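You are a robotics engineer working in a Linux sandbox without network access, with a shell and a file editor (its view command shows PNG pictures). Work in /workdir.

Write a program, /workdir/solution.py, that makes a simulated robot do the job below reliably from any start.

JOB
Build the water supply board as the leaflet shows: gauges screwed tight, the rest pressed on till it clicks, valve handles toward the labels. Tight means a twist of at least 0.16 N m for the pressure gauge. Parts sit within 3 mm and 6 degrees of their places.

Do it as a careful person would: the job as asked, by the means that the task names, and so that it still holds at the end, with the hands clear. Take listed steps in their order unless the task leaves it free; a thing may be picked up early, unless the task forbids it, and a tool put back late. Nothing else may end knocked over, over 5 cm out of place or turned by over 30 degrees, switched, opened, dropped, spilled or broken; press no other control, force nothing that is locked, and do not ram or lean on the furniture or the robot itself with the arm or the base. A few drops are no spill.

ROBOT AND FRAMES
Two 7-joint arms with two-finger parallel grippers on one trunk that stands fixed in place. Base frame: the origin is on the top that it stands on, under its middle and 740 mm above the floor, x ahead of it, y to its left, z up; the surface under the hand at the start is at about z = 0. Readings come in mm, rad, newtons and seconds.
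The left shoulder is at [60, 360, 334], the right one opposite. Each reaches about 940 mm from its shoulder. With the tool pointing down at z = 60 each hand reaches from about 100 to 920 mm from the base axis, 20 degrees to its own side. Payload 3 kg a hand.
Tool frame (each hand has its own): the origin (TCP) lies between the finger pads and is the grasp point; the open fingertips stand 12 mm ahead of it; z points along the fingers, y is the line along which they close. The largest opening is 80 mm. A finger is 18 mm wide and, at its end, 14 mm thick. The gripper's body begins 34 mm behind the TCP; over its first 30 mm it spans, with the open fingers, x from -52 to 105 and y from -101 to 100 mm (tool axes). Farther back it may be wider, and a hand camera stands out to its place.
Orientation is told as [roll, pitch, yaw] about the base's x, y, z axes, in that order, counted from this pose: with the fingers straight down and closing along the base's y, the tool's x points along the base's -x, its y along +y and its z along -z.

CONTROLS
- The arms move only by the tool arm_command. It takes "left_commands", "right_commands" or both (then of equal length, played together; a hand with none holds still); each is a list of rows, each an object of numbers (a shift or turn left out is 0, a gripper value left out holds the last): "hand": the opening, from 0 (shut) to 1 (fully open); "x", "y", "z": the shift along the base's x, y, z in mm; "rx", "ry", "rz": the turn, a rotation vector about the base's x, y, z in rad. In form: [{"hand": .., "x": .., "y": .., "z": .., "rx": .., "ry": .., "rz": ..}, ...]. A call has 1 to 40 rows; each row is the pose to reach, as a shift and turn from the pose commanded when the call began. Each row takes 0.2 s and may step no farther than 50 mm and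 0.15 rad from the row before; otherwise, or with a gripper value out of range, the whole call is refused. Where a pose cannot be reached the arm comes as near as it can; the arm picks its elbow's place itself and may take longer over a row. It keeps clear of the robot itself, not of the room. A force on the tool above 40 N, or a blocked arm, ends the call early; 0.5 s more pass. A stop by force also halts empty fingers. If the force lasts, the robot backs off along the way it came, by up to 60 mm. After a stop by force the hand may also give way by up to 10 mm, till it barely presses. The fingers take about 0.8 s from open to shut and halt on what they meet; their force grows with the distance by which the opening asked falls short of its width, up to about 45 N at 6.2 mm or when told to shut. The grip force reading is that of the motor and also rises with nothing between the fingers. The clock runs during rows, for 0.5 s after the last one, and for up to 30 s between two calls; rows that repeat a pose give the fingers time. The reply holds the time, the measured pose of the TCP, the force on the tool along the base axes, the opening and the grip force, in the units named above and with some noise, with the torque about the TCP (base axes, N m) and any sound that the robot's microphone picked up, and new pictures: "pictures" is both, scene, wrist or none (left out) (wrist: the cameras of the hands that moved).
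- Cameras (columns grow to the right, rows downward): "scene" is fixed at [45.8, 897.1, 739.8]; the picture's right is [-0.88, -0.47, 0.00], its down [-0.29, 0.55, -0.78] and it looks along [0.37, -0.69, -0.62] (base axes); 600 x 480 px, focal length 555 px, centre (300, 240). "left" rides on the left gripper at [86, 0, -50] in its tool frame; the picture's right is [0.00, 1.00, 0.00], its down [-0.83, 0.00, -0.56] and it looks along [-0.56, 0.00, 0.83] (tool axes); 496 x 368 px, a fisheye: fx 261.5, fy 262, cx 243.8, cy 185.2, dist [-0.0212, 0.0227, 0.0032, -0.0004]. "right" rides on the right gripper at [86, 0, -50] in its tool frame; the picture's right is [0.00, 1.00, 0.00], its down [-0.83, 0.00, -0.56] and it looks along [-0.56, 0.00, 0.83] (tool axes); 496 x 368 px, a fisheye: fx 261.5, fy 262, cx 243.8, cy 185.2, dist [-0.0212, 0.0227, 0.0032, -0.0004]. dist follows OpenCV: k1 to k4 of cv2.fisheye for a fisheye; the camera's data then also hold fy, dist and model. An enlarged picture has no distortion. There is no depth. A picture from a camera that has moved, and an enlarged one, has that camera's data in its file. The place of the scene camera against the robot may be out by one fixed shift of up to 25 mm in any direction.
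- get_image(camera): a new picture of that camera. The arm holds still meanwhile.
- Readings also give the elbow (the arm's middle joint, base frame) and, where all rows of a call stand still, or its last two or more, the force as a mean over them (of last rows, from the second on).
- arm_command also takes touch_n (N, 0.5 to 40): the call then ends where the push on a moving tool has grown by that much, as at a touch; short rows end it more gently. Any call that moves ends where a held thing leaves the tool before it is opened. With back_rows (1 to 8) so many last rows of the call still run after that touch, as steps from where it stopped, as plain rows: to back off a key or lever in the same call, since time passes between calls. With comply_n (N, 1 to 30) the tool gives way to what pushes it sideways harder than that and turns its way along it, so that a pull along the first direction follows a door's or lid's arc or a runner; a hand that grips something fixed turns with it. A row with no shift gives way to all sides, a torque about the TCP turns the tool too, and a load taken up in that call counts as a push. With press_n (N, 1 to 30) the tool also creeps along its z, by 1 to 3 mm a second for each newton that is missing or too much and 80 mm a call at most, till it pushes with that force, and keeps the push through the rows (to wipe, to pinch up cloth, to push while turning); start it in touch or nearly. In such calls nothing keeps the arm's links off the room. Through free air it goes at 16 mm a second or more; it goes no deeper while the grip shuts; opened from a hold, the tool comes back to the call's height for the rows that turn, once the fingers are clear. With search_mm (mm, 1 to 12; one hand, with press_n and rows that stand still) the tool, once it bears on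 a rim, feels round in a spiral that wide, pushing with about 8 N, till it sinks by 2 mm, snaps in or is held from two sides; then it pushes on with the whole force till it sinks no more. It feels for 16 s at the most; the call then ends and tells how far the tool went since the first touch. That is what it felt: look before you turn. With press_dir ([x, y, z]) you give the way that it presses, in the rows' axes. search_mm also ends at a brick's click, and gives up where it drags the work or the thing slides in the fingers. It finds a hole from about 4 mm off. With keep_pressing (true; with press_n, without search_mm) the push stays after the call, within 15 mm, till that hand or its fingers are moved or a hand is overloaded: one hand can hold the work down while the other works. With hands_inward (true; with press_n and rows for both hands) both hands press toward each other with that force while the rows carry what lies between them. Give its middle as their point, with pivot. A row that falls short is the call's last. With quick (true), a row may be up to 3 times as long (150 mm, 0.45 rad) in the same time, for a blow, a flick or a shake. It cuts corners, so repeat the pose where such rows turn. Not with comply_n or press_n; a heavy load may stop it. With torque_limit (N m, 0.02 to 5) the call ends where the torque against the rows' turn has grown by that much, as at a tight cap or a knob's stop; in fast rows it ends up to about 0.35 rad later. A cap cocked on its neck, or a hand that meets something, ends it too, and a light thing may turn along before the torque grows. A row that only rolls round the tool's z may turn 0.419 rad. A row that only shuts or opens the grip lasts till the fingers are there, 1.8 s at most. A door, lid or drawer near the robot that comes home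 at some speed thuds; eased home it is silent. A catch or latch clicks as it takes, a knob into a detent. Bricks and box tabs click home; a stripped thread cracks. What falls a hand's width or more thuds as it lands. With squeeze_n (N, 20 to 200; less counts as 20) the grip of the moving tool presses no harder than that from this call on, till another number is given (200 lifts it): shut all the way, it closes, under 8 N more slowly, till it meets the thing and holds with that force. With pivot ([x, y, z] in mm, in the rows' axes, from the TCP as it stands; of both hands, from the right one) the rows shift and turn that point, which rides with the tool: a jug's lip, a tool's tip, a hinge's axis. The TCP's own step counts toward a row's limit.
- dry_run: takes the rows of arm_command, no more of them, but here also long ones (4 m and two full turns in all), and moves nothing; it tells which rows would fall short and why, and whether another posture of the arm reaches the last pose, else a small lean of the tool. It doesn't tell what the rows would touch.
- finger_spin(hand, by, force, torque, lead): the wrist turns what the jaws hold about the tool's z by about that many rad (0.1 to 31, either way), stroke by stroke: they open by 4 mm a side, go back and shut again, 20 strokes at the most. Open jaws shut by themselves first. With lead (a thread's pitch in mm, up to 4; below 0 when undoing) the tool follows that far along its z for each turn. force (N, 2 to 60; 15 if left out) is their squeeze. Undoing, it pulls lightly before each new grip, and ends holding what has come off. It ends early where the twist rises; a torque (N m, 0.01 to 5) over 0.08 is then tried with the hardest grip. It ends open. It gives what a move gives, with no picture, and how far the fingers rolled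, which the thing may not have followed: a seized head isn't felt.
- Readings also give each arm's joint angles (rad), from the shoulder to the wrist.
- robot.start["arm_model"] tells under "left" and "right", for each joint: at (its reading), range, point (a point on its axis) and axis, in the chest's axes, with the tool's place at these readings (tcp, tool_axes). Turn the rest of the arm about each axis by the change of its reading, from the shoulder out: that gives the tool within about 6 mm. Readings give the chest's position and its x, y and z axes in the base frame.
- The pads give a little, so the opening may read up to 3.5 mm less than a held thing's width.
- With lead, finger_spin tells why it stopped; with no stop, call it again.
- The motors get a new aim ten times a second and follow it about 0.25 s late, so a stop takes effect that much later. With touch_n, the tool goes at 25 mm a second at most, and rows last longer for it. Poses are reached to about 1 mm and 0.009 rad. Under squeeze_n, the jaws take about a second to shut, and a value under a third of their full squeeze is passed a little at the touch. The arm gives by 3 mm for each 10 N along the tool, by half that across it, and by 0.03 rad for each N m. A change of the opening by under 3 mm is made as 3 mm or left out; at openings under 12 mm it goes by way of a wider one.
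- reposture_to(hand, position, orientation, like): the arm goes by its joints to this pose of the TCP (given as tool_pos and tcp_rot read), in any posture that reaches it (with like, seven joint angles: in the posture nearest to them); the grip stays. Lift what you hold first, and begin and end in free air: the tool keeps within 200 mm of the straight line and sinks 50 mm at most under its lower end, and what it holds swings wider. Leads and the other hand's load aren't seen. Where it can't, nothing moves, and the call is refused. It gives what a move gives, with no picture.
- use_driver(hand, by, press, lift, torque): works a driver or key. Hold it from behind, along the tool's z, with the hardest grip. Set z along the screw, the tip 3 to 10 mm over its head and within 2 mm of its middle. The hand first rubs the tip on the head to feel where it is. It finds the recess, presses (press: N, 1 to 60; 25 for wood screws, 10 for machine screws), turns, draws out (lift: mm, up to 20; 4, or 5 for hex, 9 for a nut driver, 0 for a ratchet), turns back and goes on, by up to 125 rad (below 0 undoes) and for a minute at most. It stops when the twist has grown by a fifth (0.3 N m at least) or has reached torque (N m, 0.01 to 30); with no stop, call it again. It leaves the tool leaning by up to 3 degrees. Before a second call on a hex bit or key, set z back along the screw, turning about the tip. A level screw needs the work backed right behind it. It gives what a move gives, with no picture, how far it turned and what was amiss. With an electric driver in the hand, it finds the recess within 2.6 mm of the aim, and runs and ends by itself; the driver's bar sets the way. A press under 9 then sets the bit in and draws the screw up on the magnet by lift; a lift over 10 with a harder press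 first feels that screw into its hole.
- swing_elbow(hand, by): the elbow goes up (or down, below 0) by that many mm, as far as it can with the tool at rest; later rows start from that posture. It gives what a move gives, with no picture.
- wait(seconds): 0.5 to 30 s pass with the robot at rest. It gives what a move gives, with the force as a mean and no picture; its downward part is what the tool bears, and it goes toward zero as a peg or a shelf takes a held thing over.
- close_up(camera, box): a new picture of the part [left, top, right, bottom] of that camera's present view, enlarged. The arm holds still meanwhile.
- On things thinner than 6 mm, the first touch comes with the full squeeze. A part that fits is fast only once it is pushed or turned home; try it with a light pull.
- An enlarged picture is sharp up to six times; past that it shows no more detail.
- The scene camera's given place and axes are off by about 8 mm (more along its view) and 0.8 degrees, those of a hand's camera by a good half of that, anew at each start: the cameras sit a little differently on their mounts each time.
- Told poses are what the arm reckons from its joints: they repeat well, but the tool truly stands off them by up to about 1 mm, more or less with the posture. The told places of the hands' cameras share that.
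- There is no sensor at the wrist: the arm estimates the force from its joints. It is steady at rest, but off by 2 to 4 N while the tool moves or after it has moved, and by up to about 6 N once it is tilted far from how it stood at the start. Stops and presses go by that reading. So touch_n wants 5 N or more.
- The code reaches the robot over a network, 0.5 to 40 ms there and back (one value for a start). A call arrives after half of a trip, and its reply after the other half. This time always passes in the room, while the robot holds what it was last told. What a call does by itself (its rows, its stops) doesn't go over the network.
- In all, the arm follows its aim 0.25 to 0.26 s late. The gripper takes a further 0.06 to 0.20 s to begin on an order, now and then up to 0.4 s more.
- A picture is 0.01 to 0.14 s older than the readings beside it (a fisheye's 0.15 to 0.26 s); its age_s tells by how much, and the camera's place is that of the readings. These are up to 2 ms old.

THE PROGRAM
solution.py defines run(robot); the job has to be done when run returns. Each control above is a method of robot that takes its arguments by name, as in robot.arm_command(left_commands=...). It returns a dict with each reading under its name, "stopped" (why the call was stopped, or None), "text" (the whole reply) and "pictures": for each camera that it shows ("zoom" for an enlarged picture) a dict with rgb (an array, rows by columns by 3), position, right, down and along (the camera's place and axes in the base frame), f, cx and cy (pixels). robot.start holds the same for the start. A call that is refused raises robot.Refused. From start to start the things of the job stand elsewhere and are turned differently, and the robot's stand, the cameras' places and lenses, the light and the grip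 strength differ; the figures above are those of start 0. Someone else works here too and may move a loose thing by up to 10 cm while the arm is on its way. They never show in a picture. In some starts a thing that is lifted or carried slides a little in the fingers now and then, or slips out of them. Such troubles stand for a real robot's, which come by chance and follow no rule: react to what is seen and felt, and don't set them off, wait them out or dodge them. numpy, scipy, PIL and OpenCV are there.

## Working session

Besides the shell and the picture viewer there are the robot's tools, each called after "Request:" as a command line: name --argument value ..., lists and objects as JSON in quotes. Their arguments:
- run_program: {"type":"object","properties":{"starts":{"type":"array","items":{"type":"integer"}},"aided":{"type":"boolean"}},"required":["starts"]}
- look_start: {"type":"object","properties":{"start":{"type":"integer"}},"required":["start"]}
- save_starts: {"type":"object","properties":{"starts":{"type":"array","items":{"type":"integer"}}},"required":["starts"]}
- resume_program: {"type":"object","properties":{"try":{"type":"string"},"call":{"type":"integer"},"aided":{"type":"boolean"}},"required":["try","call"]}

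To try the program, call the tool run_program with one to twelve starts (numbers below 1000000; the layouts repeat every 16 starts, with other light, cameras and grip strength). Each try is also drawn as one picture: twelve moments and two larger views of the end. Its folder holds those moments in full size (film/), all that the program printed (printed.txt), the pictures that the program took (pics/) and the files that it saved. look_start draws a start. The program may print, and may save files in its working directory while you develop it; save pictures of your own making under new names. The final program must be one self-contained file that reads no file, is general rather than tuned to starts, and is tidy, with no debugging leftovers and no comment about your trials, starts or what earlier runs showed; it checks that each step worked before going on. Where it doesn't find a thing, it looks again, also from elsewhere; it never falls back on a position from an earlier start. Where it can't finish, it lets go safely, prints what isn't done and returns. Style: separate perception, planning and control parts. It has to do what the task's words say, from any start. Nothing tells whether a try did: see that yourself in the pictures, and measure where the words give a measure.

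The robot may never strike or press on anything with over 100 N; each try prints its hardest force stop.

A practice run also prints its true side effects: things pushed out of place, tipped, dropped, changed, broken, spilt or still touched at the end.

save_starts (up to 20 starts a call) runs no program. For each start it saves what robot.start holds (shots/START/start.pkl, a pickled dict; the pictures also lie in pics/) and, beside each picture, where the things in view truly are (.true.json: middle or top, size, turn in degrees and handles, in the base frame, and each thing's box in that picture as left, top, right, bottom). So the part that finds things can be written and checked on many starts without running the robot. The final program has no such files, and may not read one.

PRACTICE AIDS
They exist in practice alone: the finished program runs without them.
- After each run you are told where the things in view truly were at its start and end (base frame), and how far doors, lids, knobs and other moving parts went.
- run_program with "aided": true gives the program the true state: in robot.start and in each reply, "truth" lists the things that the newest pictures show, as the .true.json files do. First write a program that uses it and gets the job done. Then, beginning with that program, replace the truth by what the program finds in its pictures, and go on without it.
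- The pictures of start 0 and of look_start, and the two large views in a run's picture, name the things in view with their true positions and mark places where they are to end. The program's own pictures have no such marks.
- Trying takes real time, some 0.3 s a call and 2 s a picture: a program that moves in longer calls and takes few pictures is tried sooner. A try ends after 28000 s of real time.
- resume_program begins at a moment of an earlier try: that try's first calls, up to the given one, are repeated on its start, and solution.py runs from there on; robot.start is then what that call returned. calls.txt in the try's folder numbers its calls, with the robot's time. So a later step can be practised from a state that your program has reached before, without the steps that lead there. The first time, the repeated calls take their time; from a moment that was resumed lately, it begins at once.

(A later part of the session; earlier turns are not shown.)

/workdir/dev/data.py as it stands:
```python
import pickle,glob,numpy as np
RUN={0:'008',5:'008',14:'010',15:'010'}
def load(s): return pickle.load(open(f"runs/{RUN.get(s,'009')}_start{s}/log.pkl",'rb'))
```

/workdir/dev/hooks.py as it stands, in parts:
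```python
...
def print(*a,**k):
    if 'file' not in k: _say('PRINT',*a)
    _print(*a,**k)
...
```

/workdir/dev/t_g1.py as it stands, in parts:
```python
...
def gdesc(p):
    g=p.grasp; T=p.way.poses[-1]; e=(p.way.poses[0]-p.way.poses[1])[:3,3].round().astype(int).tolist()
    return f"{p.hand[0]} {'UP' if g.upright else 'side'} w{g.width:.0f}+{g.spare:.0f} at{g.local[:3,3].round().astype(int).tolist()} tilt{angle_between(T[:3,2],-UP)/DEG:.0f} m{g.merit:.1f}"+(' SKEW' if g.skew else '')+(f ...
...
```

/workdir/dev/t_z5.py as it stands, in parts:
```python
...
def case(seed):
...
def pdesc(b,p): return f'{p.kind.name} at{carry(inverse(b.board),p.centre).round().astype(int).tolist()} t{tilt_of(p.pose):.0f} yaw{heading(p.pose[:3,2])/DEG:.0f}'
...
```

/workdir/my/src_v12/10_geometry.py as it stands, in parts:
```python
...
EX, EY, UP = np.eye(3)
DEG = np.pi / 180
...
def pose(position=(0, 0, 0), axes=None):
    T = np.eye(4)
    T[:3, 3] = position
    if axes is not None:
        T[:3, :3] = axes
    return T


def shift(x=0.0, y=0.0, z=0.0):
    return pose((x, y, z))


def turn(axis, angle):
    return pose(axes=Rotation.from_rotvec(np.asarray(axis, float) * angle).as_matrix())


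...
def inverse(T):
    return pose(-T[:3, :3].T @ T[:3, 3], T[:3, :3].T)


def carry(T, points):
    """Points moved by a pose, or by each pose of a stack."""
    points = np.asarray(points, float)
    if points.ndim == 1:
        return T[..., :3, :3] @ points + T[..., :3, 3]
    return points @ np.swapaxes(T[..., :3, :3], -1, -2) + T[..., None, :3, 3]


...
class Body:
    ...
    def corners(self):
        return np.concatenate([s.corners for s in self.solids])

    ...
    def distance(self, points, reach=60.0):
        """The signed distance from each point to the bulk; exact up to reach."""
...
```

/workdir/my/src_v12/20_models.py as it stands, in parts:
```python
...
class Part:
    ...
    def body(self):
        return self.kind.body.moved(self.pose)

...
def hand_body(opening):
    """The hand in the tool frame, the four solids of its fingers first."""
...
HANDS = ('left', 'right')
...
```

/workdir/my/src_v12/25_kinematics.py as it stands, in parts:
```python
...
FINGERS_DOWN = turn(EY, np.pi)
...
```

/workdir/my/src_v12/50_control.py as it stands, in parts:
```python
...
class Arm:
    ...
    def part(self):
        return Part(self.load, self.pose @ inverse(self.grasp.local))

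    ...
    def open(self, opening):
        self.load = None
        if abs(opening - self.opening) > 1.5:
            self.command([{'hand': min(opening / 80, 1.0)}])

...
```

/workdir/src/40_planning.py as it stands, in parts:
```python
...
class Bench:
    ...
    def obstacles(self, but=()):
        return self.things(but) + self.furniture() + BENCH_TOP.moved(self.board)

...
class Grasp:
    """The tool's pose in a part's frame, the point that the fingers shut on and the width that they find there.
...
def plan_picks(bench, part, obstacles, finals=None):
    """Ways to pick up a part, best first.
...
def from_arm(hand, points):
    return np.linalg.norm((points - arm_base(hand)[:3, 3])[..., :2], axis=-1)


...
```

```bash
cd /workdir; cat src/00_head.py src/10_geometry.py; cat my/nogrip.txt | head -120; ls runs | tail -30
```

```text
"""Builds the water supply board: headers into their clips, then end stops and gauges, then valves.

Lengths are in mm, angles in rad and poses are 4 x 4 matrices in the base frame.
The file runs from the general to the particular: geometry, models, perception, planning, control, job.
"""
import copy
import itertools
from dataclasses import dataclass, field, replace
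from functools import lru_cache

import cv2
import numpy as np
from scipy.sparse.csgraph import dijkstra
from scipy.spatial.transform import Rotation


# ======================================================================================================
# Geometry
# ======================================================================================================

EX, EY, UP = np.eye(3)
DEG = np.pi / 180


def unit(v):
    v = np.asarray(v, float)
    return v / (np.linalg.norm(v, axis=-1, keepdims=True) + 1e-12)


def pose(position=(0, 0, 0), axes=None):
    T = np.eye(4)
    T[:3, 3] = position
    if axes is not None:
        T[:3, :3] = axes
    return T


def shift(x=0.0, y=0.0, z=0.0):
    return pose((x, y, z))


def turn(axis, angle):
    return pose(axes=Rotation.from_rotvec(np.asarray(axis, float) * angle).as_matrix())


def nudge(six):
    """The pose of a shift and a rotation vector."""
    return pose(six[:3], Rotation.from_rotvec(six[3:6]).as_matrix())


def axes_from(z, x):
    """Axes with this z, and with x as near as can be to the given one."""
    z = unit(z)
    x = unit(x - z * np.dot(x, z))
    return np.stack([x, np.cross(z, x), z], 1)


def inverse(T):
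    return pose(-T[:3, :3].T @ T[:3, 3], T[:3, :3].T)


def carry(T, points):
    """Points moved by a pose, or by each pose of a stack."""
    points = np.asarray(points, float)
    if points.ndim == 1:
        return T[..., :3, :3] @ points + T[..., :3, 3]
    return points @ np.swapaxes(T[..., :3, :3], -1, -2) + T[..., None, :3, 3]


def heading(direction):
    return np.arctan2(direction[1], direction[0])


def angle_between(a, b):
    return np.arccos(np.clip(unit(a) @ unit(b), -1, 1))


def difference(A, B):
    """The shift and the rotation vector, in base axes, that lead from pose A to pose B."""
    return B[:3, 3] - A[:3, 3], Rotation.from_matrix(B[:3, :3] @ A[:3, :3].T).as_rotvec()


def roll_pitch_yaw(T):
    yaw = heading(T[:3, 0])
    R = turn(UP, -yaw) @ T
    return np.array([np.arctan2(-R[1, 2], R[1, 1]), np.arctan2(-R[2, 0], R[0, 0]), yaw])


def ramp(value, low, high):
    return np.clip((value - low) / (high - low), 0, 1)


@dataclass
class Solid:
    """A convex piece: its corners give its outline, a box or a cylinder round it gives its bulk."""
    colour: str
    corners: np.ndarray
    frame: np.ndarray
    half: np.ndarray
    is_round: bool

    def moved(self, T):
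        return Solid(self.colour, carry(T, self.corners), T @ self.frame, self.half, self.is_round)

    def skin(self, spacing):
        """Points spread over the surface of the bulk."""
        ticks = [np.linspace(-h, h, int(np.ceil(2 * h / spacing)) + 1) for h in self.half]
        grid = np.stack(np.meshgrid(*ticks), -1).reshape(-1, 3)
        grid = grid[np.isclose(np.abs(grid), self.half).any(1)]
        if self.is_round:
            grid[:, :2] = unit(grid[:, :2]) * np.abs(grid[:, :2]).max(1, keepdims=True)
        return carry(self.frame, grid)


def block(colour, x, y, z):
    """A box given by its extent along each axis."""
    low, high = np.array([x, y, z], float).T
    return Solid(colour, np.array(list(itertools.product(x, y, z)), float), pose((low + high) / 2),
                 (high - low) / 2, False)


def lathe(colour, *profile, sides=24):
    """A solid of revolution about z, given by (z, radius) pairs."""
    angles = (np.arange(sides) + 0.5) * 2 * np.pi / sides
    corners = np.array([(r * np.cos(a), r * np.sin(a), z) for z, r in profile for a in angles])
    heights, radii = np.array(profile, float).T
    half = np.array([radii.max(), radii.max(), np.ptp(heights) / 2])
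    return Solid(colour, corners, shift(z=heights.min() + half[2]), half, True)


class Body:
    """A union of solids."""

    def __init__(self, solids):
        self.solids = list(solids)
        self.frames = np.array([s.frame for s in self.solids]).reshape(-1, 4, 4)
        self.halves = np.array([s.half for s in self.solids]).reshape(-1, 3)
        self.is_round = np.array([s.is_round for s in self.solids], bool)
        self.centres = self.frames[:, :3, 3]

    def __add__(self, other):
        return Body(self.solids + other.solids)

    def moved(self, T):
        return Body(s.moved(T) for s in self.solids)

    def grown(self, border):
        return Body(replace(s, half=s.half + border) for s in self.solids)

    def near(self, point, reach):
        gaps = np.linalg.norm(self.centres - point, axis=1) - np.linalg.norm(self.halves, axis=1)
        return Body(itertools.compress(self.solids, gaps < reach))

    def in_line(self, eye, point, reach):
        """The solids that the eye sees within reach of a point: before, beside or behind it."""
        rays, sight = self.centres - eye, point - eye
        sizes = np.arcsin((np.linalg.norm(self.halves, axis=1) / np.linalg.norm(rays, axis=1)).clip(0, 1))
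        apart = np.arccos((unit(rays) @ unit(sight)).clip(-1, 1)) - sizes
        return Body(itertools.compress(self.solids, apart < np.arctan(reach / np.linalg.norm(sight))))

    def corners(self):
        return np.concatenate([s.corners for s in self.solids])

    def skin(self, spacing):
        return np.concatenate([s.skin(spacing) for s in self.solids])

    def distance(self, points, reach=60.0):
        """The signed distance from each point to the bulk; exact up to reach."""
        flat = np.ascontiguousarray(points.reshape(-1, 3).T, np.float32)
        nearest = np.full(flat.shape[1], reach, np.float32)
        extents = np.einsum('kij,kj->ki', np.abs(self.frames[:, :3, :3]), self.halves) + reach
        low, high = (self.centres - extents).astype(np.float32), (self.centres + extents).astype(np.float32)
        for k in np.flatnonzero(((high > flat.min(1, initial=np.inf)) & (low < flat.max(1, initial=-np.inf))).all(1)):
            close = np.flatnonzero(((flat > low[k, :, None]) & (flat < high[k, :, None])).all(0))
            if len(close):
                axes = self.frames[k, :3, :3].T.astype(np.float32)
                x, y, z = np.abs(axes @ (flat[:, close] - self.centres[k, :, None].astype(np.float32)))
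                hx, hy, hz = self.halves[k].astype(np.float32)
                gaps = np.array((np.hypot(x, y) - hx, z - hz) if self.is_round[k] else (x - hx, y - hy, z - hz))
                gap = np.sqrt((np.maximum(gaps, 0) ** 2).sum(0)) + np.minimum(gaps.max(0), 0)
                nearest[close] = np.minimum(nearest[close], gap)
        return nearest.reshape(points.shape[:-1])

    def blocks(self, eye, points):
        """Whether the box round any solid lies between the eye and each point."""
        flat = points.reshape(-1, 3)
        rays = (flat - eye).astype(np.float32)
        hidden = np.zeros(len(flat), bool)
        for frame, half in zip(self.frames, self.halves):
            start = carry(inverse(frame), eye)
            if (np.abs(start) > half).any():
                steps = frame[:3, :3].T.astype(np.float32) @ rays.T + np.float32(1e-6)
                a, b = (((side * half - start).astype(np.float32)[:, None] / steps) for side in (-1, 1))
                entry, leave = np.minimum(a, b).max(0), np.maximum(a, b).min(0)
                hidden |= (entry < leave) & (entry < 1) & (entry > 0)
        return hidden.reshape(points.shape[:-1])


NOTHING = Body([])
1 layout 3 fitted 7 blue valve at[164, -69, 15] t94 yaw18
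29 layout 4 fitted 2 end stop at[-151, -282, 13] t90 yaw-27
38 layout 1 fitted 6 gauge at[168, -3, 20] t50 yaw-166
39 layout 4 fitted 7 blue valve at[-171, -210, 19] t122 yaw62
58 layout 5 fitted 5 end stop at[-183, 263, 16] t0 yaw0
67 layout 15 fitted 6 gauge at[-175, -371, 23] t90 yaw152
79 layout 0 fitted 11 red valve at[-13, 90, 37] t122 yaw-68
87 layout 5 fitted 7 blue valve at[2, 2, 34] t94 yaw-22
112 layout 1 fitted 3 gauge at[163, -181, 20] t50 yaw59
120 layout 2 fitted 10 red valve at[4, -96, 34] t94 yaw-112
129 layout 5 fitted 5 end stop at[-191, 353, 16] t130 yaw-149
139 layout 3 fitted 6 gauge at[-259, 342, 19] t50 yaw-31
155 layout 0 fitted 5 end stop at[-182, 278, 11] t90 yaw172
168 layout 3 fitted 4 end stop at[152, 78, 16] t130 yaw44
172 layout 2 fitted 3 gauge at[-292, -81, 19] t50 yaw28
198 layout 3 fitted 9 blue valve at[-270, -374, 39] t0 yaw0
207 layout 0 fitted 4 end stop at[171, -163, 16] t130 yaw113
252 layout 15 fitted 7 blue valve at[158, -158, 19] t122 yaw-98
263 layout 15 fitted 5 end stop at[-222, -178, 16] t130 yaw-32
271 layout 4 fitted 9 blue valve at[-160, -234, 19] t122 yaw35
308 layout 8 fitted 8 blue valve at[-174, 344, 23] t58 yaw139
326 layout 1 fitted 2 end stop at[174, -129, 13] t90 yaw52
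330 layout 5 fitted 11 red valve at[-146, 269, 19] t122 yaw78
352 layout 2 fitted 4 end stop at[-133, 168, 16] t130 yaw-61
355 layout 3 fitted 4 end stop at[-205, -332, 16] t130 yaw-161
376 layout 2 fitted 6 gauge at[-189, -310, 24] t90 yaw-111
382 layout 0 fitted 4 end stop at[172, 15, 11] t90 yaw130
387 layout 2 fitted 5 end stop at[169, 18, 12] t90 yaw-76
435 layout 8 fitted 9 blue valve at[-183, -345, 19] t122 yaw71
442 layout 5 fitted 6 gauge at[-139, 153, 19] t50 yaw-134
444 layout 8 fitted 10 red valve at[-93, 64, 41] t58 yaw-91
447 layout 3 fitted 8 blue valve at[21, 140, 33] t94 yaw66
451 layout 8 fitted 6 gauge at[-201, -295, 19] t50 yaw169
464 layout 1 fitted 7 blue valve at[-203, -339, 20] t122 yaw-160
473 layout 2 fitted 9 blue valve at[-153, -274, 19] t122 yaw-135
486 layout 2 fitted 10 red valve at[-299, -72, 19] t122 yaw25
506 layout 5 fitted 5 end stop at[-94, 124, 31] t90 yaw-33
541 layout 2 fitted 9 blue valve at[-20, 119, 42] t58 yaw119
546 layout 2 fitted 9 blue valve at[-12, 158, 34] t94 yaw-130
560 layout 15 fitted 6 gauge at[-2, 71, 37] t50 yaw-127
579 layout 4 fitted 4 end stop at[135, -65, 13] t90 yaw-138
582 layout 8 fitted 4 end stop at[-228, 230, 16] t130 yaw-92
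584 layout 2 fitted 11 red valve at[-93, 22, 37] t122 yaw79
590 layout 5 fitted 9 blue valve at[-178, 179, 23] t58 yaw35
1006 layout 5 fitted 5 end stop at[-167, 228, 16] t130 yaw7
1012 layout 8 fitted 5 end stop at[182, -5, 12] t90 yaw42
1014 layout 5 fitted 6 gauge at[172, 112, 19] t50 yaw54
1022 layout 15 fitted 2 end stop at[142, -91, 16] t130 yaw-2
1024 layout 5 fitted 5 end stop at[172, -60, 12] t90 yaw156
1033 layout 5 fitted 10 red valve at[4, 57, 34] t94 yaw113
1035 layout 1 fitted 5 end stop at[189, -9, 17] t130 yaw-118
1075 layout 4 fitted 9 blue valve at[-155, -226, 24] t58 yaw-99
1093 layout 15 fitted 9 blue valve at[-28, 20, 41] t58 yaw104
1104 layout 4 fitted 2 end stop at[-240, 341, 17] t130 yaw164
1110 layout 8 fitted 6 gauge at[-297, 195, 19] t50 yaw-159
1149 layout 4 fitted 7 blue valve at[163, -135, 19] t122 yaw-95
1159 layout 3 fitted 10 red valve at[145, 35, 19] t122 yaw89
1163 layout 8 fitted 4 end stop at[-25, 153, 30] t90 yaw-6
1173 layout 1 fitted 8 blue valve at[181, 131, 20] t122 yaw76
1176 layout 3 fitted 10 red valve at[-296, 37, 19] t122 yaw-142
1202 layout 8 fitted 2 end stop at[-181, 280, 16] t130 yaw64
1209 layout 3 fitted 5 end stop at[-171, -262, 12] t90 yaw82
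1211 layout 15 fitted 6 gauge at[-192, 344, 19] t50 yaw-159
1214 layout 2 fitted 11 red valve at[-208, 111, 19] t122 yaw-125
1215 layout 1 fitted 2 end stop at[-142, 22, 17] t130 yaw70
1230 layout 3 fitted 2 end stop at[-290, -138, 16] t130 yaw90
1232 layout 2 fitted 11 red valve at[163, 39, 23] t58 yaw49
1234 layout 4 fitted 11 red valve at[-153, -137, 16] t94 yaw47
1255 layout 5 fitted 2 end stop at[-259, 141, 16] t130 yaw-98
1260 layout 5 fitted 6 gauge at[-178, 203, 19] t50 yaw34
1261 layout 15 fitted 5 end stop at[-152, -352, 16] t130 yaw57
1268 layout 15 fitted 11 red valve at[-161, -221, 15] t94 yaw130
1275 layout 2 fitted 2 end stop at[239, 256, 16] t130 yaw-174
1294 layout 1 fitted 2 end stop at[174, -70, 13] t90 yaw-1
1305 layout 5 fitted 11 red valve at[-174, 192, 15] t94 yaw172
1316 layout 15 fitted 7 blue valve at[-168, -319, 15] t94 yaw55
1317 layout 5 fitted 7 blue valve at[-189, 347, 19] t122 yaw-20
1349 layout 8 fitted 4 end stop at[-171, 308, 16] t130 yaw106
1381 layout 2 fitted 9 blue valve at[-98, 120, 42] t58 yaw-62
1384 layout 4 fitted 5 end stop at[159, -73, 17] t130 yaw-157
1399 layout 8 fitted 7 blue valve at[175, -92, 15] t94 yaw-38
1402 layout 1 fitted 6 gauge at[-161, -288, 20] t50 yaw-145
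1403 layout 4 fitted 5 end stop at[-177, -306, 13] t90 yaw31
1418 layout 5 fitted 7 blue valve at[2, 34, 34] t94 yaw121
1421 layout 1 fitted 11 red valve at[-165, -145, 16] t94 yaw73
1434 layout 8 fitted 2 end stop at[-179, 265, 12] t90 yaw116
1458 layout 4 fitted 2 end stop at[-176, -245, 13] t90 yaw2
1459 layout 2 fitted 7 blue valve at[-134, -116, 39] t0 yaw0
1464 layout 2 fitted 4 end stop at[-297, 57, 16] t130 yaw146
1494 layout 3 fitted 8 blue valve at[-16, 73, 37] t122 yaw90
1501 layout 4 fitted 3 gauge at[224, -253, 20] t50 yaw-35
1503 layout 1 fitted 11 red valve at[-216, -359, 20] t122 yaw-151
1509 layout 0 fitted 3 gauge at[-196, -264, 18] t50 yaw-62
1513 layout 4 fitted 5 end stop at[-217, 349, 17] t130 yaw156
1521 layout 3 fitted 6 gauge at[-299, 344, 19] t50 yaw-136
1540 layout 2 fitted 6 gauge at[-111, -202, 38] t50 yaw68
1558 layout 3 fitted 4 end stop at[-198, -157, 15] t0 yaw0
1572 layout 1 fitted 5 end stop at[150, 28, 17] t130 yaw70
1577 layout 1 fitted 2 end stop at[137, -1, 17] t130 yaw59
1580 layout 1 fitted 7 blue valve at[167, 4, 24] t58 yaw94
1583 layout 15 fitted 4 end stop at[161, -127, 16] t130 yaw-80
1587 layout 15 fitted 9 blue valve at[-282, 278, 23] t58 yaw-173
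1591 layout 4 fitted 3 gauge at[-177, -305, 24] t90 yaw27
1599 layout 3 fitted 11 red valve at[105, 56, 33] t94 yaw113
037_start62
037_start63
037_start72
037_start73
037_start77
037_start79
038_start80
038_start82
038_start83
038_start84
038_start85
038_start87
038_start88
038_start89
038_start90
038_start91
038_start93
038_start95
039_start100
039_start101
039_start102
039_start103
039_start104
039_start105
039_start106
039_start107
039_start96
039_start97
039_start98
039_start99
```

```bash
cd /workdir; export OMP_NUM_THREADS=1 OPENBLAS_NUM_THREADS=1; cat dev/sv.py | head -20; cat dev/mk.sh; cat > dev/t_z7.py <<'EOF'
# rough grasps on the cases without a grip
import sys; A=sys.argv; sys.argv=A[:1]
exec(open('/workdir/dev/t_z5.py').read())
def rough_grasps(part):
    skin, grasps = part.body.skin(4), []
    for yaw, lean, roll, rise, aside in itertools.product(range(0,360,10),(0,12,-12,25,-25,40,-40),(0,15,-15),(2,6,10),(0,)):
        T = pose(part.centre) @ turn(UP, yaw*DEG) @ turn(EX, roll*DEG) @ turn(EY, lean*DEG) @ FINGERS_DOWN @ shift(aside,0,-rise)
        x,y,z = carry(inverse(T), skin).T
        y = y[(np.abs(x)<9)&(np.abs(z-2.5)<9.5)]
        if len(y) and np.ptp(y)<68:
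            T = T @ shift(y=(y.min()+y.max())/2)
            local=inverse(part.pose)@T
            grasps.append(Grasp(local, tuple(local[:3,3]), 2*np.ceil(np.ptp(y)/2), merit=-0.3*rise-abs(lean)/20-abs(roll)/10))
    return grasps
def candidate_grasps(part, obstacles):
    yield rough_grasps(part)
seeds=[int(l.split()[0]) for l in open('/workdir/my/nogrip.txt')][int(A[1])::int(A[2])]
for seed in seeds:
    s,n,b,p=case(seed); out=f'{seed} L{s} n{n} {pdesc(b,p)} col{min(from_arm(h,p.centre) for h in HANDS):.0f}:'; t0=time.time()
    pk=next(plan_picks(b,p,b.obstacles([p])),None)
    print('OK' if pk else 'NO',out,gdesc(pk) if pk else '',f'{time.time()-t0:.0f}s',flush=True)
EOF
cat src/*.py > /tmp/cur.py; grep -n "solution\|src" dev/lib.py dev/sv.py | head; (timeout 550 python dev/t_z7.py 0 2 > my/za.txt 2>&1 &  timeout 550 python dev/t_z7.py 1 2 > my/zb.txt 2>&1; wait); cat my/za.txt my/zb.txt | sort | cut -c1-150
```

```text
def load_survey(s):
    f=sorted(glob.glob(f'/workdir/runs/0*_start{s}/log.pkl'))
    for g in f[::-1]:
        D=pickle.load(open(g,'rb'))
        if isinstance(D,dict) and 'tiles' in D: break
    else: return None
    B=D['board']; cal={h:Calibration(*D['cal'][h]) for h in D['cal']}
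    bench=Bench(B); L=D['log']
    def V(i):
        v=View(L[i]['pic'],tool_of(L[i]),cal[L[i]['cam']],cover_of(L[i]['state'])+TRUNK+bench.furniture()); v.index=i; return v
    wide=[V(i) for i in D['wide']]; tiles=[]
    for c,idx in D['tiles']:
        t=Tile(c,105,bench.furniture()+TRUNK)
        for i in idx: t.add(V(i))
        tiles.append(t)
    return bench,wide,tiles,L
def truth_of(L):
    seen={}
    for e in L:
        for t in e['truth'] or []:
#!/bin/bash
cd /workdir; cat src/*.py dev/hooks.py "$@" > solution.py; python -m py_compile solution.py && wc -l solution.py
dev/lib.py:3:for _f in sorted(glob.glob('/workdir/src/*.py')): exec(compile(open(_f).read(),_f,'exec'))
NO 1 L3 n7 blue valve at[164, -69, 15] t94 yaw18 col472:  0s
NO 1006 L5 n5 end stop at[-167, 228, 16] t130 yaw7 col109:  0s
NO 1012 L8 n5 end stop at[182, -5, 12] t90 yaw42 col553:  0s
NO 1014 L5 n6 gauge at[172, 112, 19] t50 yaw54 col468:  0s
NO 1022 L15 n2 end stop at[142, -91, 16] t130 yaw-2 col464:  0s
NO 1024 L5 n5 end stop at[172, -60, 12] t90 yaw156 col548:  0s
NO 1033 L5 n10 red valve at[4, 57, 34] t94 yaw113 col344:  0s
NO 1035 L1 n5 end stop at[189, -9, 17] t130 yaw-118 col521:  0s
NO 1075 L4 n9 blue valve at[-155, -226, 24] t58 yaw-99 col117:  0s
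NO 1093 L15 n9 blue valve at[-28, 20, 41] t58 yaw104 col405:  0s
NO 1110 L8 n6 gauge at[-297, 195, 19] t50 yaw-159 col123:  0s
NO 1159 L3 n10 red valve at[145, 35, 19] t122 yaw89 col506:  0s
NO 1163 L8 n4 end stop at[-25, 153, 30] t90 yaw-6 col294:  0s
NO 1173 L1 n8 blue valve at[181, 131, 20] t122 yaw76 col561:  0s
NO 120 L2 n10 red valve at[4, -96, 34] t94 yaw-112 col249:  0s
NO 1202 L8 n2 end stop at[-181, 280, 16] t130 yaw64 col96:  0s
NO 1209 L3 n5 end stop at[-171, -262, 12] t90 yaw82 col100:  0s
NO 1211 L15 n6 gauge at[-192, 344, 19] t50 yaw-159 col106:  0s
NO 1214 L2 n11 red valve at[-208, 111, 19] t122 yaw-125 col317:  0s
NO 1230 L3 n2 end stop at[-290, -138, 16] t130 yaw90 col118:  0s
NO 1232 L2 n11 red valve at[163, 39, 23] t58 yaw49 col455:  0s
NO 1255 L5 n2 end stop at[-259, 141, 16] t130 yaw-98 col124:  0s
NO 1260 L5 n6 gauge at[-178, 203, 19] t50 yaw34 col111:  0s
NO 1261 L15 n5 end stop at[-152, -352, 16] t130 yaw57 col126:  0s
NO 1268 L15 n11 red valve at[-161, -221, 15] t94 yaw130 col138:  0s
NO 129 L5 n5 end stop at[-191, 353, 16] t130 yaw-149 col118:  0s
NO 1294 L1 n2 end stop at[174, -70, 13] t90 yaw-1 col481:  0s
NO 1305 L5 n11 red valve at[-174, 192, 15] t94 yaw172 col121:  0s
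NO 1316 L15 n7 blue valve at[-168, -319, 15] t94 yaw55 col103:  0s
NO 1317 L5 n7 blue valve at[-189, 347, 19] t122 yaw-20 col115:  0s
NO 1349 L8 n4 end stop at[-171, 308, 16] t130 yaw106 col99:  0s
NO 1381 L2 n9 blue valve at[-98, 120, 42] t58 yaw-62 col347:  1s
NO 139 L3 n6 gauge at[-259, 342, 19] t50 yaw-31 col125:  0s
NO 1399 L8 n7 blue valve at[175, -92, 15] t94 yaw-38 col544:  0s
NO 1402 L1 n6 gauge at[-161, -288, 20] t50 yaw-145 col113:  0s
NO 1403 L4 n5 end stop at[-177, -306, 13] t90 yaw31 col105:  0s
NO 1418 L5 n7 blue valve at[2, 34, 34] t94 yaw121 col356:  0s
NO 1421 L1 n11 red valve at[-165, -145, 16] t94 yaw73 col153:  0s
NO 1434 L8 n2 end stop at[-179, 265, 12] t90 yaw116 col104:  0s
NO 1458 L4 n2 end stop at[-176, -245, 13] t90 yaw2 col93:  0s
NO 1459 L2 n7 blue valve at[-134, -116, 39] t0 yaw0 col124:  0s
NO 1494 L3 n8 blue valve at[-16, 73, 37] t122 yaw90 col414:  0s
NO 1503 L1 n11 red valve at[-216, -359, 20] t122 yaw-151 col115:  0s
NO 1509 L0 n3 gauge at[-196, -264, 18] t50 yaw-62 col118:  0s
NO 1521 L3 n6 gauge at[-299, 344, 19] t50 yaw-136 col126:  0s
NO 1540 L2 n6 gauge at[-111, -202, 38] t50 yaw68 col109:  0s
NO 155 L0 n5 end stop at[-182, 278, 11] t90 yaw172 col124:  0s
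NO 1558 L3 n4 end stop at[-198, -157, 15] t0 yaw0 col121:  0s
NO 1580 L1 n7 blue valve at[167, 4, 24] t58 yaw94 col509:  0s
NO 1587 L15 n9 blue valve at[-282, 278, 23] t58 yaw-173 col137:  0s
NO 1591 L4 n3 gauge at[-177, -305, 24] t90 yaw27 col104:  0s
NO 1599 L3 n11 red valve at[105, 56, 33] t94 yaw113 col487:  0s
NO 172 L2 n3 gauge at[-292, -81, 19] t50 yaw28 col144:  0s
NO 198 L3 n9 blue valve at[-270, -374, 39] t0 yaw0 col120:  0s
NO 271 L4 n9 blue valve at[-160, -234, 19] t122 yaw35 col110:  0s
NO 29 L4 n2 end stop at[-151, -282, 13] t90 yaw-27 col120:  0s
NO 308 L8 n8 blue valve at[-174, 344, 23] t58 yaw139 col100:  0s
NO 326 L1 n2 end stop at[174, -129, 13] t90 yaw52 col461:  0s
NO 330 L5 n11 red valve at[-146, 269, 19] t122 yaw78 col125:  0s
NO 355 L3 n4 end stop at[-205, -332, 16] t130 yaw-161 col102:  0s
NO 376 L2 n6 gauge at[-189, -310, 24] t90 yaw-111 col109:  0s
NO 38 L1 n6 gauge at[168, -3, 20] t50 yaw-166 col506:  0s
NO 382 L0 n4 end stop at[172, 15, 11] t90 yaw130 col563:  0s
NO 387 L2 n5 end stop at[169, 18, 12] t90 yaw-76 col448:  0s
NO 39 L4 n7 blue valve at[-171, -210, 19] t122 yaw62 col108:  0s
NO 435 L8 n9 blue valve at[-183, -345, 19] t122 yaw71 col106:  0s
NO 444 L8 n10 red valve at[-93, 64, 41] t58 yaw-91 col307:  0s
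NO 447 L3 n8 blue valve at[21, 140, 33] t94 yaw66 col436:  0s
NO 464 L1 n7 blue valve at[-203, -339, 20] t122 yaw-160 col106:  0s
NO 473 L2 n9 blue valve at[-153, -274, 19] t122 yaw-135 col96:  0s
NO 486 L2 n10 red valve at[-299, -72, 19] t122 yaw25 col155:  0s
NO 506 L5 n5 end stop at[-94, 124, 31] t90 yaw-33 col225:  0s
NO 541 L2 n9 blue valve at[-20, 119, 42] t58 yaw119 col382:  0s
NO 546 L2 n9 blue valve at[-12, 158, 34] t94 yaw-130 col413:  0s
NO 579 L4 n4 end stop at[135, -65, 13] t90 yaw-138 col447:  0s
NO 58 L5 n5 end stop at[-183, 263, 16] t0 yaw0 col87:  0s
NO 582 L8 n4 end stop at[-228, 230, 16] t130 yaw-92 col94:  0s
NO 584 L2 n11 red valve at[-93, 22, 37] t122 yaw79 col260:  0s
NO 590 L5 n9 blue valve at[-178, 179, 23] t58 yaw35 col125:  0s
NO 67 L15 n6 gauge at[-175, -371, 23] t90 yaw152 col115:  0s
NO 79 L0 n11 red valve at[-13, 90, 37] t122 yaw-68 col376:  0s
NO 87 L5 n7 blue valve at[2, 2, 34] t94 yaw-22 col378:  0s
OK 1104 L4 n2 end stop at[-240, 341, 17] t130 yaw164 col128: r side w32+7 at[-2, 3, 6] tilt42 m1.3 e[90, 0, 40] 0s
OK 112 L1 n3 gauge at[163, -181, 20] t50 yaw59 col439: r side w54+12 at[0, 4, 26] tilt12 m7.8 e[0, 0, 40] 0s
OK 1149 L4 n7 blue valve at[163, -135, 19] t122 yaw-95 col448: r side w48+12 at[1, -2, 32] tilt15 m3.5 e[0, 0, 40] 0s
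OK 1176 L3 n10 red valve at[-296, 37, 19] t122 yaw-142 col292: r side w68+12 at[0, 4, 35] tilt25 m4.4 e[90, 0, 40] 0s
OK 1215 L1 n2 end stop at[-142, 22, 17] t130 yaw70 col307: l side w38+12 at[-2, 0, 14] tilt0 m11.2 e[0, 0, 40] 0s
OK 1234 L4 n11 red valve at[-153, -137, 16] t94 yaw47 col165: l side w48+12 at[15, 7, 38] tilt15 m1.7 e[0, 90, 40] 0s
OK 1275 L2 n2 end stop at[239, 256, 16] t130 yaw-174 col527: l side w34+12 at[-7, -5, 10] tilt29 m1.0 e[-90, 0, 40] 0s
OK 1384 L4 n5 end stop at[159, -73, 17] t130 yaw-157 col465: r side w40+12 at[-9, 2, 11] tilt15 m3.3 e[0, 0, 40] 0s
OK 1464 L2 n4 end stop at[-297, 57, 16] t130 yaw146 col273: r side w40+12 at[-2, 1, 14] tilt12 m10.6 e[-64, -64, 65] 0s
OK 1501 L4 n3 gauge at[224, -253, 20] t50 yaw-35 col492: r side w46+12 at[-2, -2, 35] tilt42 m5.2 e[-90, 0, 40] 0s
OK 1513 L4 n5 end stop at[-217, 349, 17] t130 yaw156 col128: r side w28+12 at[-2, 1, 6] tilt42 m2.2 e[90, 0, 40] 0s
OK 1572 L1 n5 end stop at[150, 28, 17] t130 yaw70 col507: l side w40+12 at[-4, 3, 12] tilt25 m5.1 e[0, 0, 40] 0s
OK 1577 L1 n2 end stop at[137, -1, 17] t130 yaw59 col480: r side w40+12 at[-9, 0, 12] tilt19 m2.4 e[0, 0, 40] 0s
OK 1583 L15 n4 end stop at[161, -127, 16] t130 yaw-80 col466: r side w34+12 at[-5, -1, 7] tilt15 m3.4 e[0, 0, 40] 0s
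OK 168 L3 n4 end stop at[152, 78, 16] t130 yaw44 col537: l side w38+12 at[-3, 2, 11] tilt25 m5.4 e[0, 0, 40] 0s
OK 207 L0 n4 end stop at[171, -163, 16] t130 yaw113 col481: r side w38+12 at[-9, 2, 12] tilt19 m0.4 e[0, 0, 40] 0s
OK 252 L15 n7 blue valve at[158, -158, 19] t122 yaw-98 col453: l side w60+12 at[1, -4, 33] tilt25 m4.7 e[0, 0, 40] 0s
OK 263 L15 n5 end stop at[-222, -178, 16] t130 yaw-32 col136: l side w40+12 at[-2, 1, 14] tilt25 m6.9 e[90, 0, 40] 0s
OK 352 L2 n4 end stop at[-133, 168, 16] t130 yaw-61 col357: r side w40+12 at[-5, 0, 12] tilt0 m7.6 e[64, 64, 40] 0s
OK 442 L5 n6 gauge at[-139, 153, 19] t50 yaw-134 col172: r side w54+12 at[-1, -1, 34] tilt15 m7.0 e[64, 64, 40] 0s
OK 451 L8 n6 gauge at[-201, -295, 19] t50 yaw169 col130: l side w50+12 at[-3, -7, 32] tilt25 m3.6 e[90, 0, 40] 0s
OK 560 L15 n6 gauge at[-2, 71, 37] t50 yaw-127 col437: r side w52+12 at[-4, 5, 32] tilt12 m4.5 e[0, 0, 15] 0s
```

```bash
cd /workdir; export OMP_NUM_THREADS=1 OPENBLAS_NUM_THREADS=1; mkdir -p my/src_push; cp src/* my/src_push/; cp my/src_v12/* src/; grep -n "def fit_held" -A32 src/35_perception.py; cat > dev/t_z7.py <<'EOF'
# rough grasps on the cases without a grip
import sys; A=sys.argv; sys.argv=A[:1]
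exec(open('/workdir/dev/t_z5.py').read())
N=int(A[3]); WEDGE=float(A[4])
def span(points, border):
    x, y, z = points.T
    between = y[(np.abs(x) < 9 + border) & (np.abs(z - 3) < 8 + border)]
    return (between.min(), between.max()) if len(between) else (0, 0)
def rough_grasps(part, obstacles):
    chance, skin = np.random.default_rng(0), part.body.skin(3)
    angles = chance.uniform(-1, 1, (N, 3)) * (180, 25, 50) * DEG
    tools = np.tile(np.eye(4), (N, 1, 1))
    tools[:, :3, :3] = Rotation.from_euler('ZXY', angles).as_matrix()
    tools[:, :3, 3] = part.centre + chance.uniform(0, 1, (N, 1)) * (chance.choice(skin, N) - part.centre) + 5 * UP
    tools = tools @ FINGERS_DOWN
    tools = tools[obstacles.distance(carry(tools, hand_body(0).corners()), 5).min(1) > 0]
    grasps=[]
    for T in tools[:1500]:
        points = carry(inverse(T), skin)
        (low, high), wider = span(points, -2), span(points, 3)
        width, wedge = high - low, (np.ptp(wider) - high + low) / 10
        if 8 < width < 68 and wedge < WEDGE:
            local = inverse(part.pose) @ T @ shift(y=(low + high) / 2)
            off = np.linalg.norm(carry(inverse(local), part.kind.middle))
            grasps.append(Grasp(local, tuple(local[:3,3]), 2*np.ceil(width/2), merit=-6*wedge-off/4-5*abs(T[2,1])))
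    global INFO; INFO=f'{len(tools)}/{len(grasps)}'
    return grasps
def candidate_grasps(part, obstacles):
    yield rough_grasps(part, obstacles)
seeds=[int(l.split()[0]) for l in open('/workdir/my/nogrip.txt')][int(A[1])::int(A[2])]
for seed in seeds:
    s,n,b,p=case(seed); out=f'{seed} L{s} n{n} {pdesc(b,p)} col{min(from_arm(h,p.centre) for h in HANDS):.0f}:'; t0=time.time()
    pk=next(plan_picks(b,p,b.obstacles([p])),None)
    print('OK' if pk else 'NO',out,INFO,gdesc(pk) if pk else '',f'{time.time()-t0:.0f}s',flush=True)
EOF
(timeout 550 python dev/t_z7.py 0 2 30000 0.6 > my/za.txt 2>&1 &  timeout 550 python dev/t_z7.py 1 2 30000 0.6 > my/zb.txt 2>&1; wait); cat my/za.txt my/zb.txt | sort | cut -c1-150; cat my/za.txt my/zb.txt | grep -c ^OK
```

```text
298:def fit_held(part, tool, views, others):
299-    """The pose of a held part, which lies centred between the pads, and how well the views agree."""
300-    def fit(start, swing=0.2, spans=(12, 8, 5, 3, 2, 1.2)):
301-        axes = np.roll(axes_from(tool[:3, 1], start[:3, 2] + 0.01 * tool[:3, 2]), -1, axis=1)
302-        spin = 0.2 if shows_spin(Part(part.kind, start), views, others) else 0.001
303-        return fit_pose(part.kind.body, start, views, others, (4, 1.5, 5, 0.002, swing, spin), spans, axes)
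304-
305-    best = fit(part.pose, 0.002, (7, 5, 3, 2, 1.2))
306-    for starts in likely_holds(part, tool):
307-        other = max(map(fit, starts), key=lambda found: found[1])
308-        best = other if other[1] > best[1] + 0.05 else best
309-        if best[1] > SURE_HOLD:
310-            break
311-    if part.kind in VALVES.values():
312-        other = fit(find_spin(Part(part.kind, best[0]), views, others), spans=(3, 2, 1.2))
313-        best = other if other[1] > best[1] + 0.08 else best
314-    return best
315-
316-
317-def find_seat(bench, place, view, held=NOTHING):
318-    """The pose of a place as one view shows it: by the header that it is on, or else by the board's labels."""
319-    header = bench.fitted.get(HEADER_PLACES[place.row]) if place.kind in FITTINGS else None
320-    if header:
321-        marks, others = header.body.near(bench.seat(place)[:3, 3], 15), bench.things([header])
322-    else:
323-        marks = BOARD_LABELS.moved(bench.board)
324-        others = sum((part.body for part in bench.fitted.values()), BOARD_BASE.moved(bench.board))
325-    error, score = fit_pose(marks, np.eye(4), [view], others + held, (1.5, 1.5, 0.01, 1e-4, 1e-4, 0.003), (3, 2, 1.2))
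326-    return (error if score > 0.25 else np.eye(4)) @ bench.seat(place)
327-
328-
329-def find_seated(kind, seat, view, others):
330-    """The pose of a part on its seat, where it may stand high or turned; None if the view doesn't show it."""
NO 1 L3 n7 blue valve at[164, -69, 15] t94 yaw18 col472: 251/187  1s
NO 1006 L5 n5 end stop at[-167, 228, 16] t130 yaw7 col109: 0/0  0s
NO 1012 L8 n5 end stop at[182, -5, 12] t90 yaw42 col553: 59/57  0s
NO 1024 L5 n5 end stop at[172, -60, 12] t90 yaw156 col548: 42/40  0s
NO 1033 L5 n10 red valve at[4, 57, 34] t94 yaw113 col344: 3333/1020  1s
NO 1035 L1 n5 end stop at[189, -9, 17] t130 yaw-118 col521: 60/54  0s
NO 1075 L4 n9 blue valve at[-155, -226, 24] t58 yaw-99 col117: 25/6  0s
NO 1093 L15 n9 blue valve at[-28, 20, 41] t58 yaw104 col405: 637/308  1s
NO 120 L2 n10 red valve at[4, -96, 34] t94 yaw-112 col249: 3872/807  1s
NO 1202 L8 n2 end stop at[-181, 280, 16] t130 yaw64 col96: 0/0  0s
NO 1209 L3 n5 end stop at[-171, -262, 12] t90 yaw82 col100: 0/0  0s
NO 1211 L15 n6 gauge at[-192, 344, 19] t50 yaw-159 col106: 7/5  0s
NO 1230 L3 n2 end stop at[-290, -138, 16] t130 yaw90 col118: 13/12  0s
NO 1232 L2 n11 red valve at[163, 39, 23] t58 yaw49 col455: 469/171  1s
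NO 1260 L5 n6 gauge at[-178, 203, 19] t50 yaw34 col111: 12/4  0s
NO 1268 L15 n11 red valve at[-161, -221, 15] t94 yaw130 col138: 298/87  0s
NO 1305 L5 n11 red valve at[-174, 192, 15] t94 yaw172 col121: 44/22  0s
NO 1316 L15 n7 blue valve at[-168, -319, 15] t94 yaw55 col103: 3/1  0s
NO 1317 L5 n7 blue valve at[-189, 347, 19] t122 yaw-20 col115: 29/10  0s
NO 1349 L8 n4 end stop at[-171, 308, 16] t130 yaw106 col99: 0/0  0s
NO 1399 L8 n7 blue valve at[175, -92, 15] t94 yaw-38 col544: 157/89  0s
NO 1402 L1 n6 gauge at[-161, -288, 20] t50 yaw-145 col113: 43/20  0s
NO 1403 L4 n5 end stop at[-177, -306, 13] t90 yaw31 col105: 0/0  0s
NO 1418 L5 n7 blue valve at[2, 34, 34] t94 yaw121 col356: 3629/735  1s
NO 1434 L8 n2 end stop at[-179, 265, 12] t90 yaw116 col104: 0/0  0s
NO 1458 L4 n2 end stop at[-176, -245, 13] t90 yaw2 col93: 0/0  0s
NO 1459 L2 n7 blue valve at[-134, -116, 39] t0 yaw0 col124: 151/122  0s
NO 1494 L3 n8 blue valve at[-16, 73, 37] t122 yaw90 col414: 3244/828  1s
NO 1503 L1 n11 red valve at[-216, -359, 20] t122 yaw-151 col115: 83/36  0s
NO 1540 L2 n6 gauge at[-111, -202, 38] t50 yaw68 col109: 105/49  0s
NO 1580 L1 n7 blue valve at[167, 4, 24] t58 yaw94 col509: 499/104  0s
NO 1591 L4 n3 gauge at[-177, -305, 24] t90 yaw27 col104: 40/25  0s
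NO 1599 L3 n11 red valve at[105, 56, 33] t94 yaw113 col487: 3182/695  1s
NO 271 L4 n9 blue valve at[-160, -234, 19] t122 yaw35 col110: 3/1  0s
NO 308 L8 n8 blue valve at[-174, 344, 23] t58 yaw139 col100: 0/0  0s
NO 355 L3 n4 end stop at[-205, -332, 16] t130 yaw-161 col102: 0/0  0s
NO 376 L2 n6 gauge at[-189, -310, 24] t90 yaw-111 col109: 121/87  0s
NO 382 L0 n4 end stop at[172, 15, 11] t90 yaw130 col563: 36/28  0s
NO 387 L2 n5 end stop at[169, 18, 12] t90 yaw-76 col448: 46/42  0s
NO 39 L4 n7 blue valve at[-171, -210, 19] t122 yaw62 col108: 1/1  0s
NO 435 L8 n9 blue valve at[-183, -345, 19] t122 yaw71 col106: 3/2  0s
NO 444 L8 n10 red valve at[-93, 64, 41] t58 yaw-91 col307: 5423/620  1s
NO 447 L3 n8 blue valve at[21, 140, 33] t94 yaw66 col436: 2332/839  1s
NO 464 L1 n7 blue valve at[-203, -339, 20] t122 yaw-160 col106: 24/10  0s
NO 473 L2 n9 blue valve at[-153, -274, 19] t122 yaw-135 col96: 0/0  0s
NO 506 L5 n5 end stop at[-94, 124, 31] t90 yaw-33 col225: 2813/1436  1s
NO 541 L2 n9 blue valve at[-20, 119, 42] t58 yaw119 col382: 3445/643  1s
NO 546 L2 n9 blue valve at[-12, 158, 34] t94 yaw-130 col413: 6386/646  0s
NO 58 L5 n5 end stop at[-183, 263, 16] t0 yaw0 col87: 0/0  0s
NO 582 L8 n4 end stop at[-228, 230, 16] t130 yaw-92 col94: 0/0  0s
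NO 584 L2 n11 red valve at[-93, 22, 37] t122 yaw79 col260: 4547/799  1s
NO 590 L5 n9 blue valve at[-178, 179, 23] t58 yaw35 col125: 139/25  0s
NO 67 L15 n6 gauge at[-175, -371, 23] t90 yaw152 col115: 42/21  0s
NO 79 L0 n11 red valve at[-13, 90, 37] t122 yaw-68 col376: 3051/788  1s
NO 87 L5 n7 blue valve at[2, 2, 34] t94 yaw-22 col378: 4772/579  1s
OK 1014 L5 n6 gauge at[172, 112, 19] t50 yaw54 col468: 418/299 r side w54+12 at[-7, 5, 35] tilt38 m7.1 e[-90, 0, 40] 0s
OK 1022 L15 n2 end stop at[142, -91, 16] t130 yaw-2 col464: 939/927 r side w28+12 at[-2, 0, 14] tilt8 m6.3 e[0, 0, 40] 0s
OK 1104 L4 n2 end stop at[-240, 341, 17] t130 yaw164 col128: 404/357 r side w40+12 at[-4, 0, 13] tilt32 m6.7 e[90, 0, 40] 0s
OK 1110 L8 n6 gauge at[-297, 195, 19] t50 yaw-159 col123: 362/219 r side w32+12 at[-16, 7, 34] tilt43 m0.1 e[64, -64, 40] 0s
OK 112 L1 n3 gauge at[163, -181, 20] t50 yaw59 col439: 1802/1140 r side w54+12 at[-2, 3, 28] tilt21 m9.1 e[0, 0, 40] 0s
OK 1149 L4 n7 blue valve at[163, -135, 19] t122 yaw-95 col448: 755/181 l side w68+12 at[-9, 3, 30] tilt31 m3.6 e[0, 0, 40] 0s
OK 1159 L3 n10 red valve at[145, 35, 19] t122 yaw89 col506: 1227/396 r side w52+12 at[-5, 1, 20] tilt12 m2.7 e[0, 0, 40] 0s
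OK 1163 L8 n4 end stop at[-25, 153, 30] t90 yaw-6 col294: 1003/914 r side w22+12 at[-15, 6, 21] tilt28 m-1.7 e[64, -64, 40] 0s
OK 1173 L1 n8 blue valve at[181, 131, 20] t122 yaw76 col561: 412/139 r side w66+12 at[-12, 5, 29] tilt42 m-0.3 e[-64, 64, 40] 0s
OK 1176 L3 n10 red valve at[-296, 37, 19] t122 yaw-142 col292: 1758/503 l side w68+12 at[0, 6, 30] tilt48 m6.1 e[90, 0, 40] 0s
OK 1214 L2 n11 red valve at[-208, 111, 19] t122 yaw-125 col317: 1760/532 l side w66+12 at[-5, -1, 31] tilt28 m3.7 e[64, -64, 40] 0s
OK 1215 L1 n2 end stop at[-142, 22, 17] t130 yaw70 col307: 10006/1396 l side w40+12 at[-2, 0, 14] tilt8 m11.0 e[0, 0, 40] 0s
OK 1234 L4 n11 red valve at[-153, -137, 16] t94 yaw47 col165: 702/435 l side w24+12 at[6, 10, 14] tilt26 m-4.2 e[0, 90, 65] 1s
OK 1255 L5 n2 end stop at[-259, 141, 16] t130 yaw-98 col124: 133/131 r side w26+12 at[-12, 1, 16] tilt33 m3.7 e[90, 0, 40] 0s
OK 1261 L15 n5 end stop at[-152, -352, 16] t130 yaw57 col126: 246/220 r side w28+12 at[-5, -2, 1] tilt49 m1.9 e[90, 0, 40] 0s
OK 1275 L2 n2 end stop at[239, 256, 16] t130 yaw-174 col527: 1583/1417 l side w40+12 at[-3, -2, 12] tilt48 m6.6 e[-64, 64, 40] 0s
OK 129 L5 n5 end stop at[-191, 353, 16] t130 yaw-149 col118: 62/59 l side w26+12 at[-3, -4, -3] tilt46 m0.8 e[90, 0, 40] 0s
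OK 1294 L1 n2 end stop at[174, -70, 13] t90 yaw-1 col481: 61/60 l side w22+12 at[-15, 1, 12] tilt35 m2.1 e[0, 0, 40] 0s
OK 1381 L2 n9 blue valve at[-98, 120, 42] t58 yaw-62 col347: 8380/606 l side w34+12 at[-7, -2, 12] tilt24 m-3.1 e[0, 90, 65] 1s
OK 1384 L4 n5 end stop at[159, -73, 17] t130 yaw-157 col465: 318/295 l side w28+12 at[-7, 0, 3] tilt30 m4.4 e[0, 0, 40] 1s
OK 139 L3 n6 gauge at[-259, 342, 19] t50 yaw-31 col125: 574/400 r side w50+12 at[-1, -10, 35] tilt31 m5.1 e[64, -64, 40] 0s
OK 1421 L1 n11 red valve at[-165, -145, 16] t94 yaw73 col153: 483/289 l side w48+12 at[9, -4, 39] tilt8 m3.7 e[0, 90, 40] 1s
OK 1464 L2 n4 end stop at[-297, 57, 16] t130 yaw146 col273: 3342/1418 r side w38+12 at[-2, -1, 16] tilt11 m11.0 e[-64, -64, 65] 0s
OK 1501 L4 n3 gauge at[224, -253, 20] t50 yaw-35 col492: 2894/1117 r side w52+12 at[-4, 2, 32] tilt48 m6.3 e[-64, -64, 40] 0s
OK 1509 L0 n3 gauge at[-196, -264, 18] t50 yaw-62 col118: 103/71 r side w48+12 at[-13, 13, 37] tilt51 m0.1 e[90, 0, 40] 0s
OK 1513 L4 n5 end stop at[-217, 349, 17] t130 yaw156 col128: 475/444 r side w26+12 at[-1, 1, -1] tilt49 m6.1 e[90, 0, 40] 0s
OK 1521 L3 n6 gauge at[-299, 344, 19] t50 yaw-136 col126: 561/429 r side w52+12 at[-4, 1, 35] tilt34 m4.2 e[64, -64, 40] 1s
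OK 155 L0 n5 end stop at[-182, 278, 11] t90 yaw172 col124: 55/49 r side w34+12 at[-10, 13, 12] tilt32 m1.8 e[0, -90, 65] 0s
OK 1558 L3 n4 end stop at[-198, -157, 15] t0 yaw0 col121: 22/22 l side w26+12 at[-8, -7, 26] tilt32 m3.0 e[90, 0, 65] 0s
OK 1572 L1 n5 end stop at[150, 28, 17] t130 yaw70 col507: 593/504 l side w40+12 at[-6, 1, 11] tilt25 m6.8 e[0, 0, 40] 0s
OK 1577 L1 n2 end stop at[137, -1, 17] t130 yaw59 col480: 1110/1023 r side w40+12 at[-5, 0, 12] tilt9 m6.9 e[0, 0, 40] 0s
OK 1583 L15 n4 end stop at[161, -127, 16] t130 yaw-80 col466: 347/273 l side w38+12 at[-4, -1, 12] tilt32 m7.4 e[0, 0, 40] 0s
OK 1587 L15 n9 blue valve at[-282, 278, 23] t58 yaw-173 col137: 1247/311 l side w34+12 at[-5, 4, 46] tilt49 m1.5 e[170, 0, 45] 0s
OK 168 L3 n4 end stop at[152, 78, 16] t130 yaw44 col537: 505/446 r side w40+12 at[-4, 1, 12] tilt27 m6.3 e[0, 0, 40] 0s
OK 172 L2 n3 gauge at[-292, -81, 19] t50 yaw28 col144: 1058/655 r side w32+12 at[-4, 13, 34] tilt37 m1.2 e[-90, 0, 65] 1s
OK 198 L3 n9 blue valve at[-270, -374, 39] t0 yaw0 col120: 474/316 r side w22+12 at[6, -2, 63] tilt49 m1.8 e[64, -64, 40] 1s
OK 207 L0 n4 end stop at[171, -163, 16] t130 yaw113 col481: 444/381 r side w40+12 at[-4, 0, 13] tilt21 m7.3 e[0, 0, 40] 0s
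OK 252 L15 n7 blue valve at[158, -158, 19] t122 yaw-98 col453: 1267/306 l side w68+12 at[-9, 4, 30] tilt31 m4.8 e[0, 0, 40] 0s
OK 263 L15 n5 end stop at[-222, -178, 16] t130 yaw-32 col136: 909/823 l side w40+12 at[-4, 0, 13] tilt29 m8.8 e[90, 0, 40] 0s
OK 29 L4 n2 end stop at[-151, -282, 13] t90 yaw-27 col120: 56/49 l side w24+12 at[-16, 0, 23] tilt35 m0.2 e[64, 64, 40] 0s
OK 326 L1 n2 end stop at[174, -129, 13] t90 yaw52 col461: 72/60 l side w38+12 at[-15, 2, 16] tilt35 m3.1 e[0, 0, 40] 0s
OK 330 L5 n11 red valve at[-146, 269, 19] t122 yaw78 col125: 172/57 r side w50+12 at[-5, -8, 21] tilt32 m-0.2 e[90, 0, 40] 0s
OK 352 L2 n4 end stop at[-133, 168, 16] t130 yaw-61 col357: 3829/1394 r side w40+12 at[-4, 0, 13] tilt5 m9.4 e[64, 64, 40] 0s
OK 38 L1 n6 gauge at[168, -3, 20] t50 yaw-166 col506: 557/463 r side w54+12 at[-6, -1, 38] tilt31 m4.8 e[0, 0, 40] 1s
OK 442 L5 n6 gauge at[-139, 153, 19] t50 yaw-134 col172: 2200/1027 r side w52+12 at[-2, -4, 35] tilt13 m6.8 e[120, 120, 45] 0s
OK 451 L8 n6 gauge at[-201, -295, 19] t50 yaw169 col130: 685/481 l side w52+12 at[-10, -10, 27] tilt48 m5.6 e[90, 0, 40] 0s
OK 486 L2 n10 red valve at[-299, -72, 19] t122 yaw25 col155: 1895/470 r side w50+12 at[-2, 9, 19] tilt48 m3.7 e[-90, 0, 40] 1s
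OK 560 L15 n6 gauge at[-2, 71, 37] t50 yaw-127 col437: 7138/1164 l side w54+12 at[-4, 2, 36] tilt24 m3.8 e[0, 0, 40] 1s
OK 579 L4 n4 end stop at[135, -65, 13] t90 yaw-138 col447: 541/511 r side w40+12 at[-10, 2, 14] tilt4 m4.2 e[0, 0, 40] 0s
49
```

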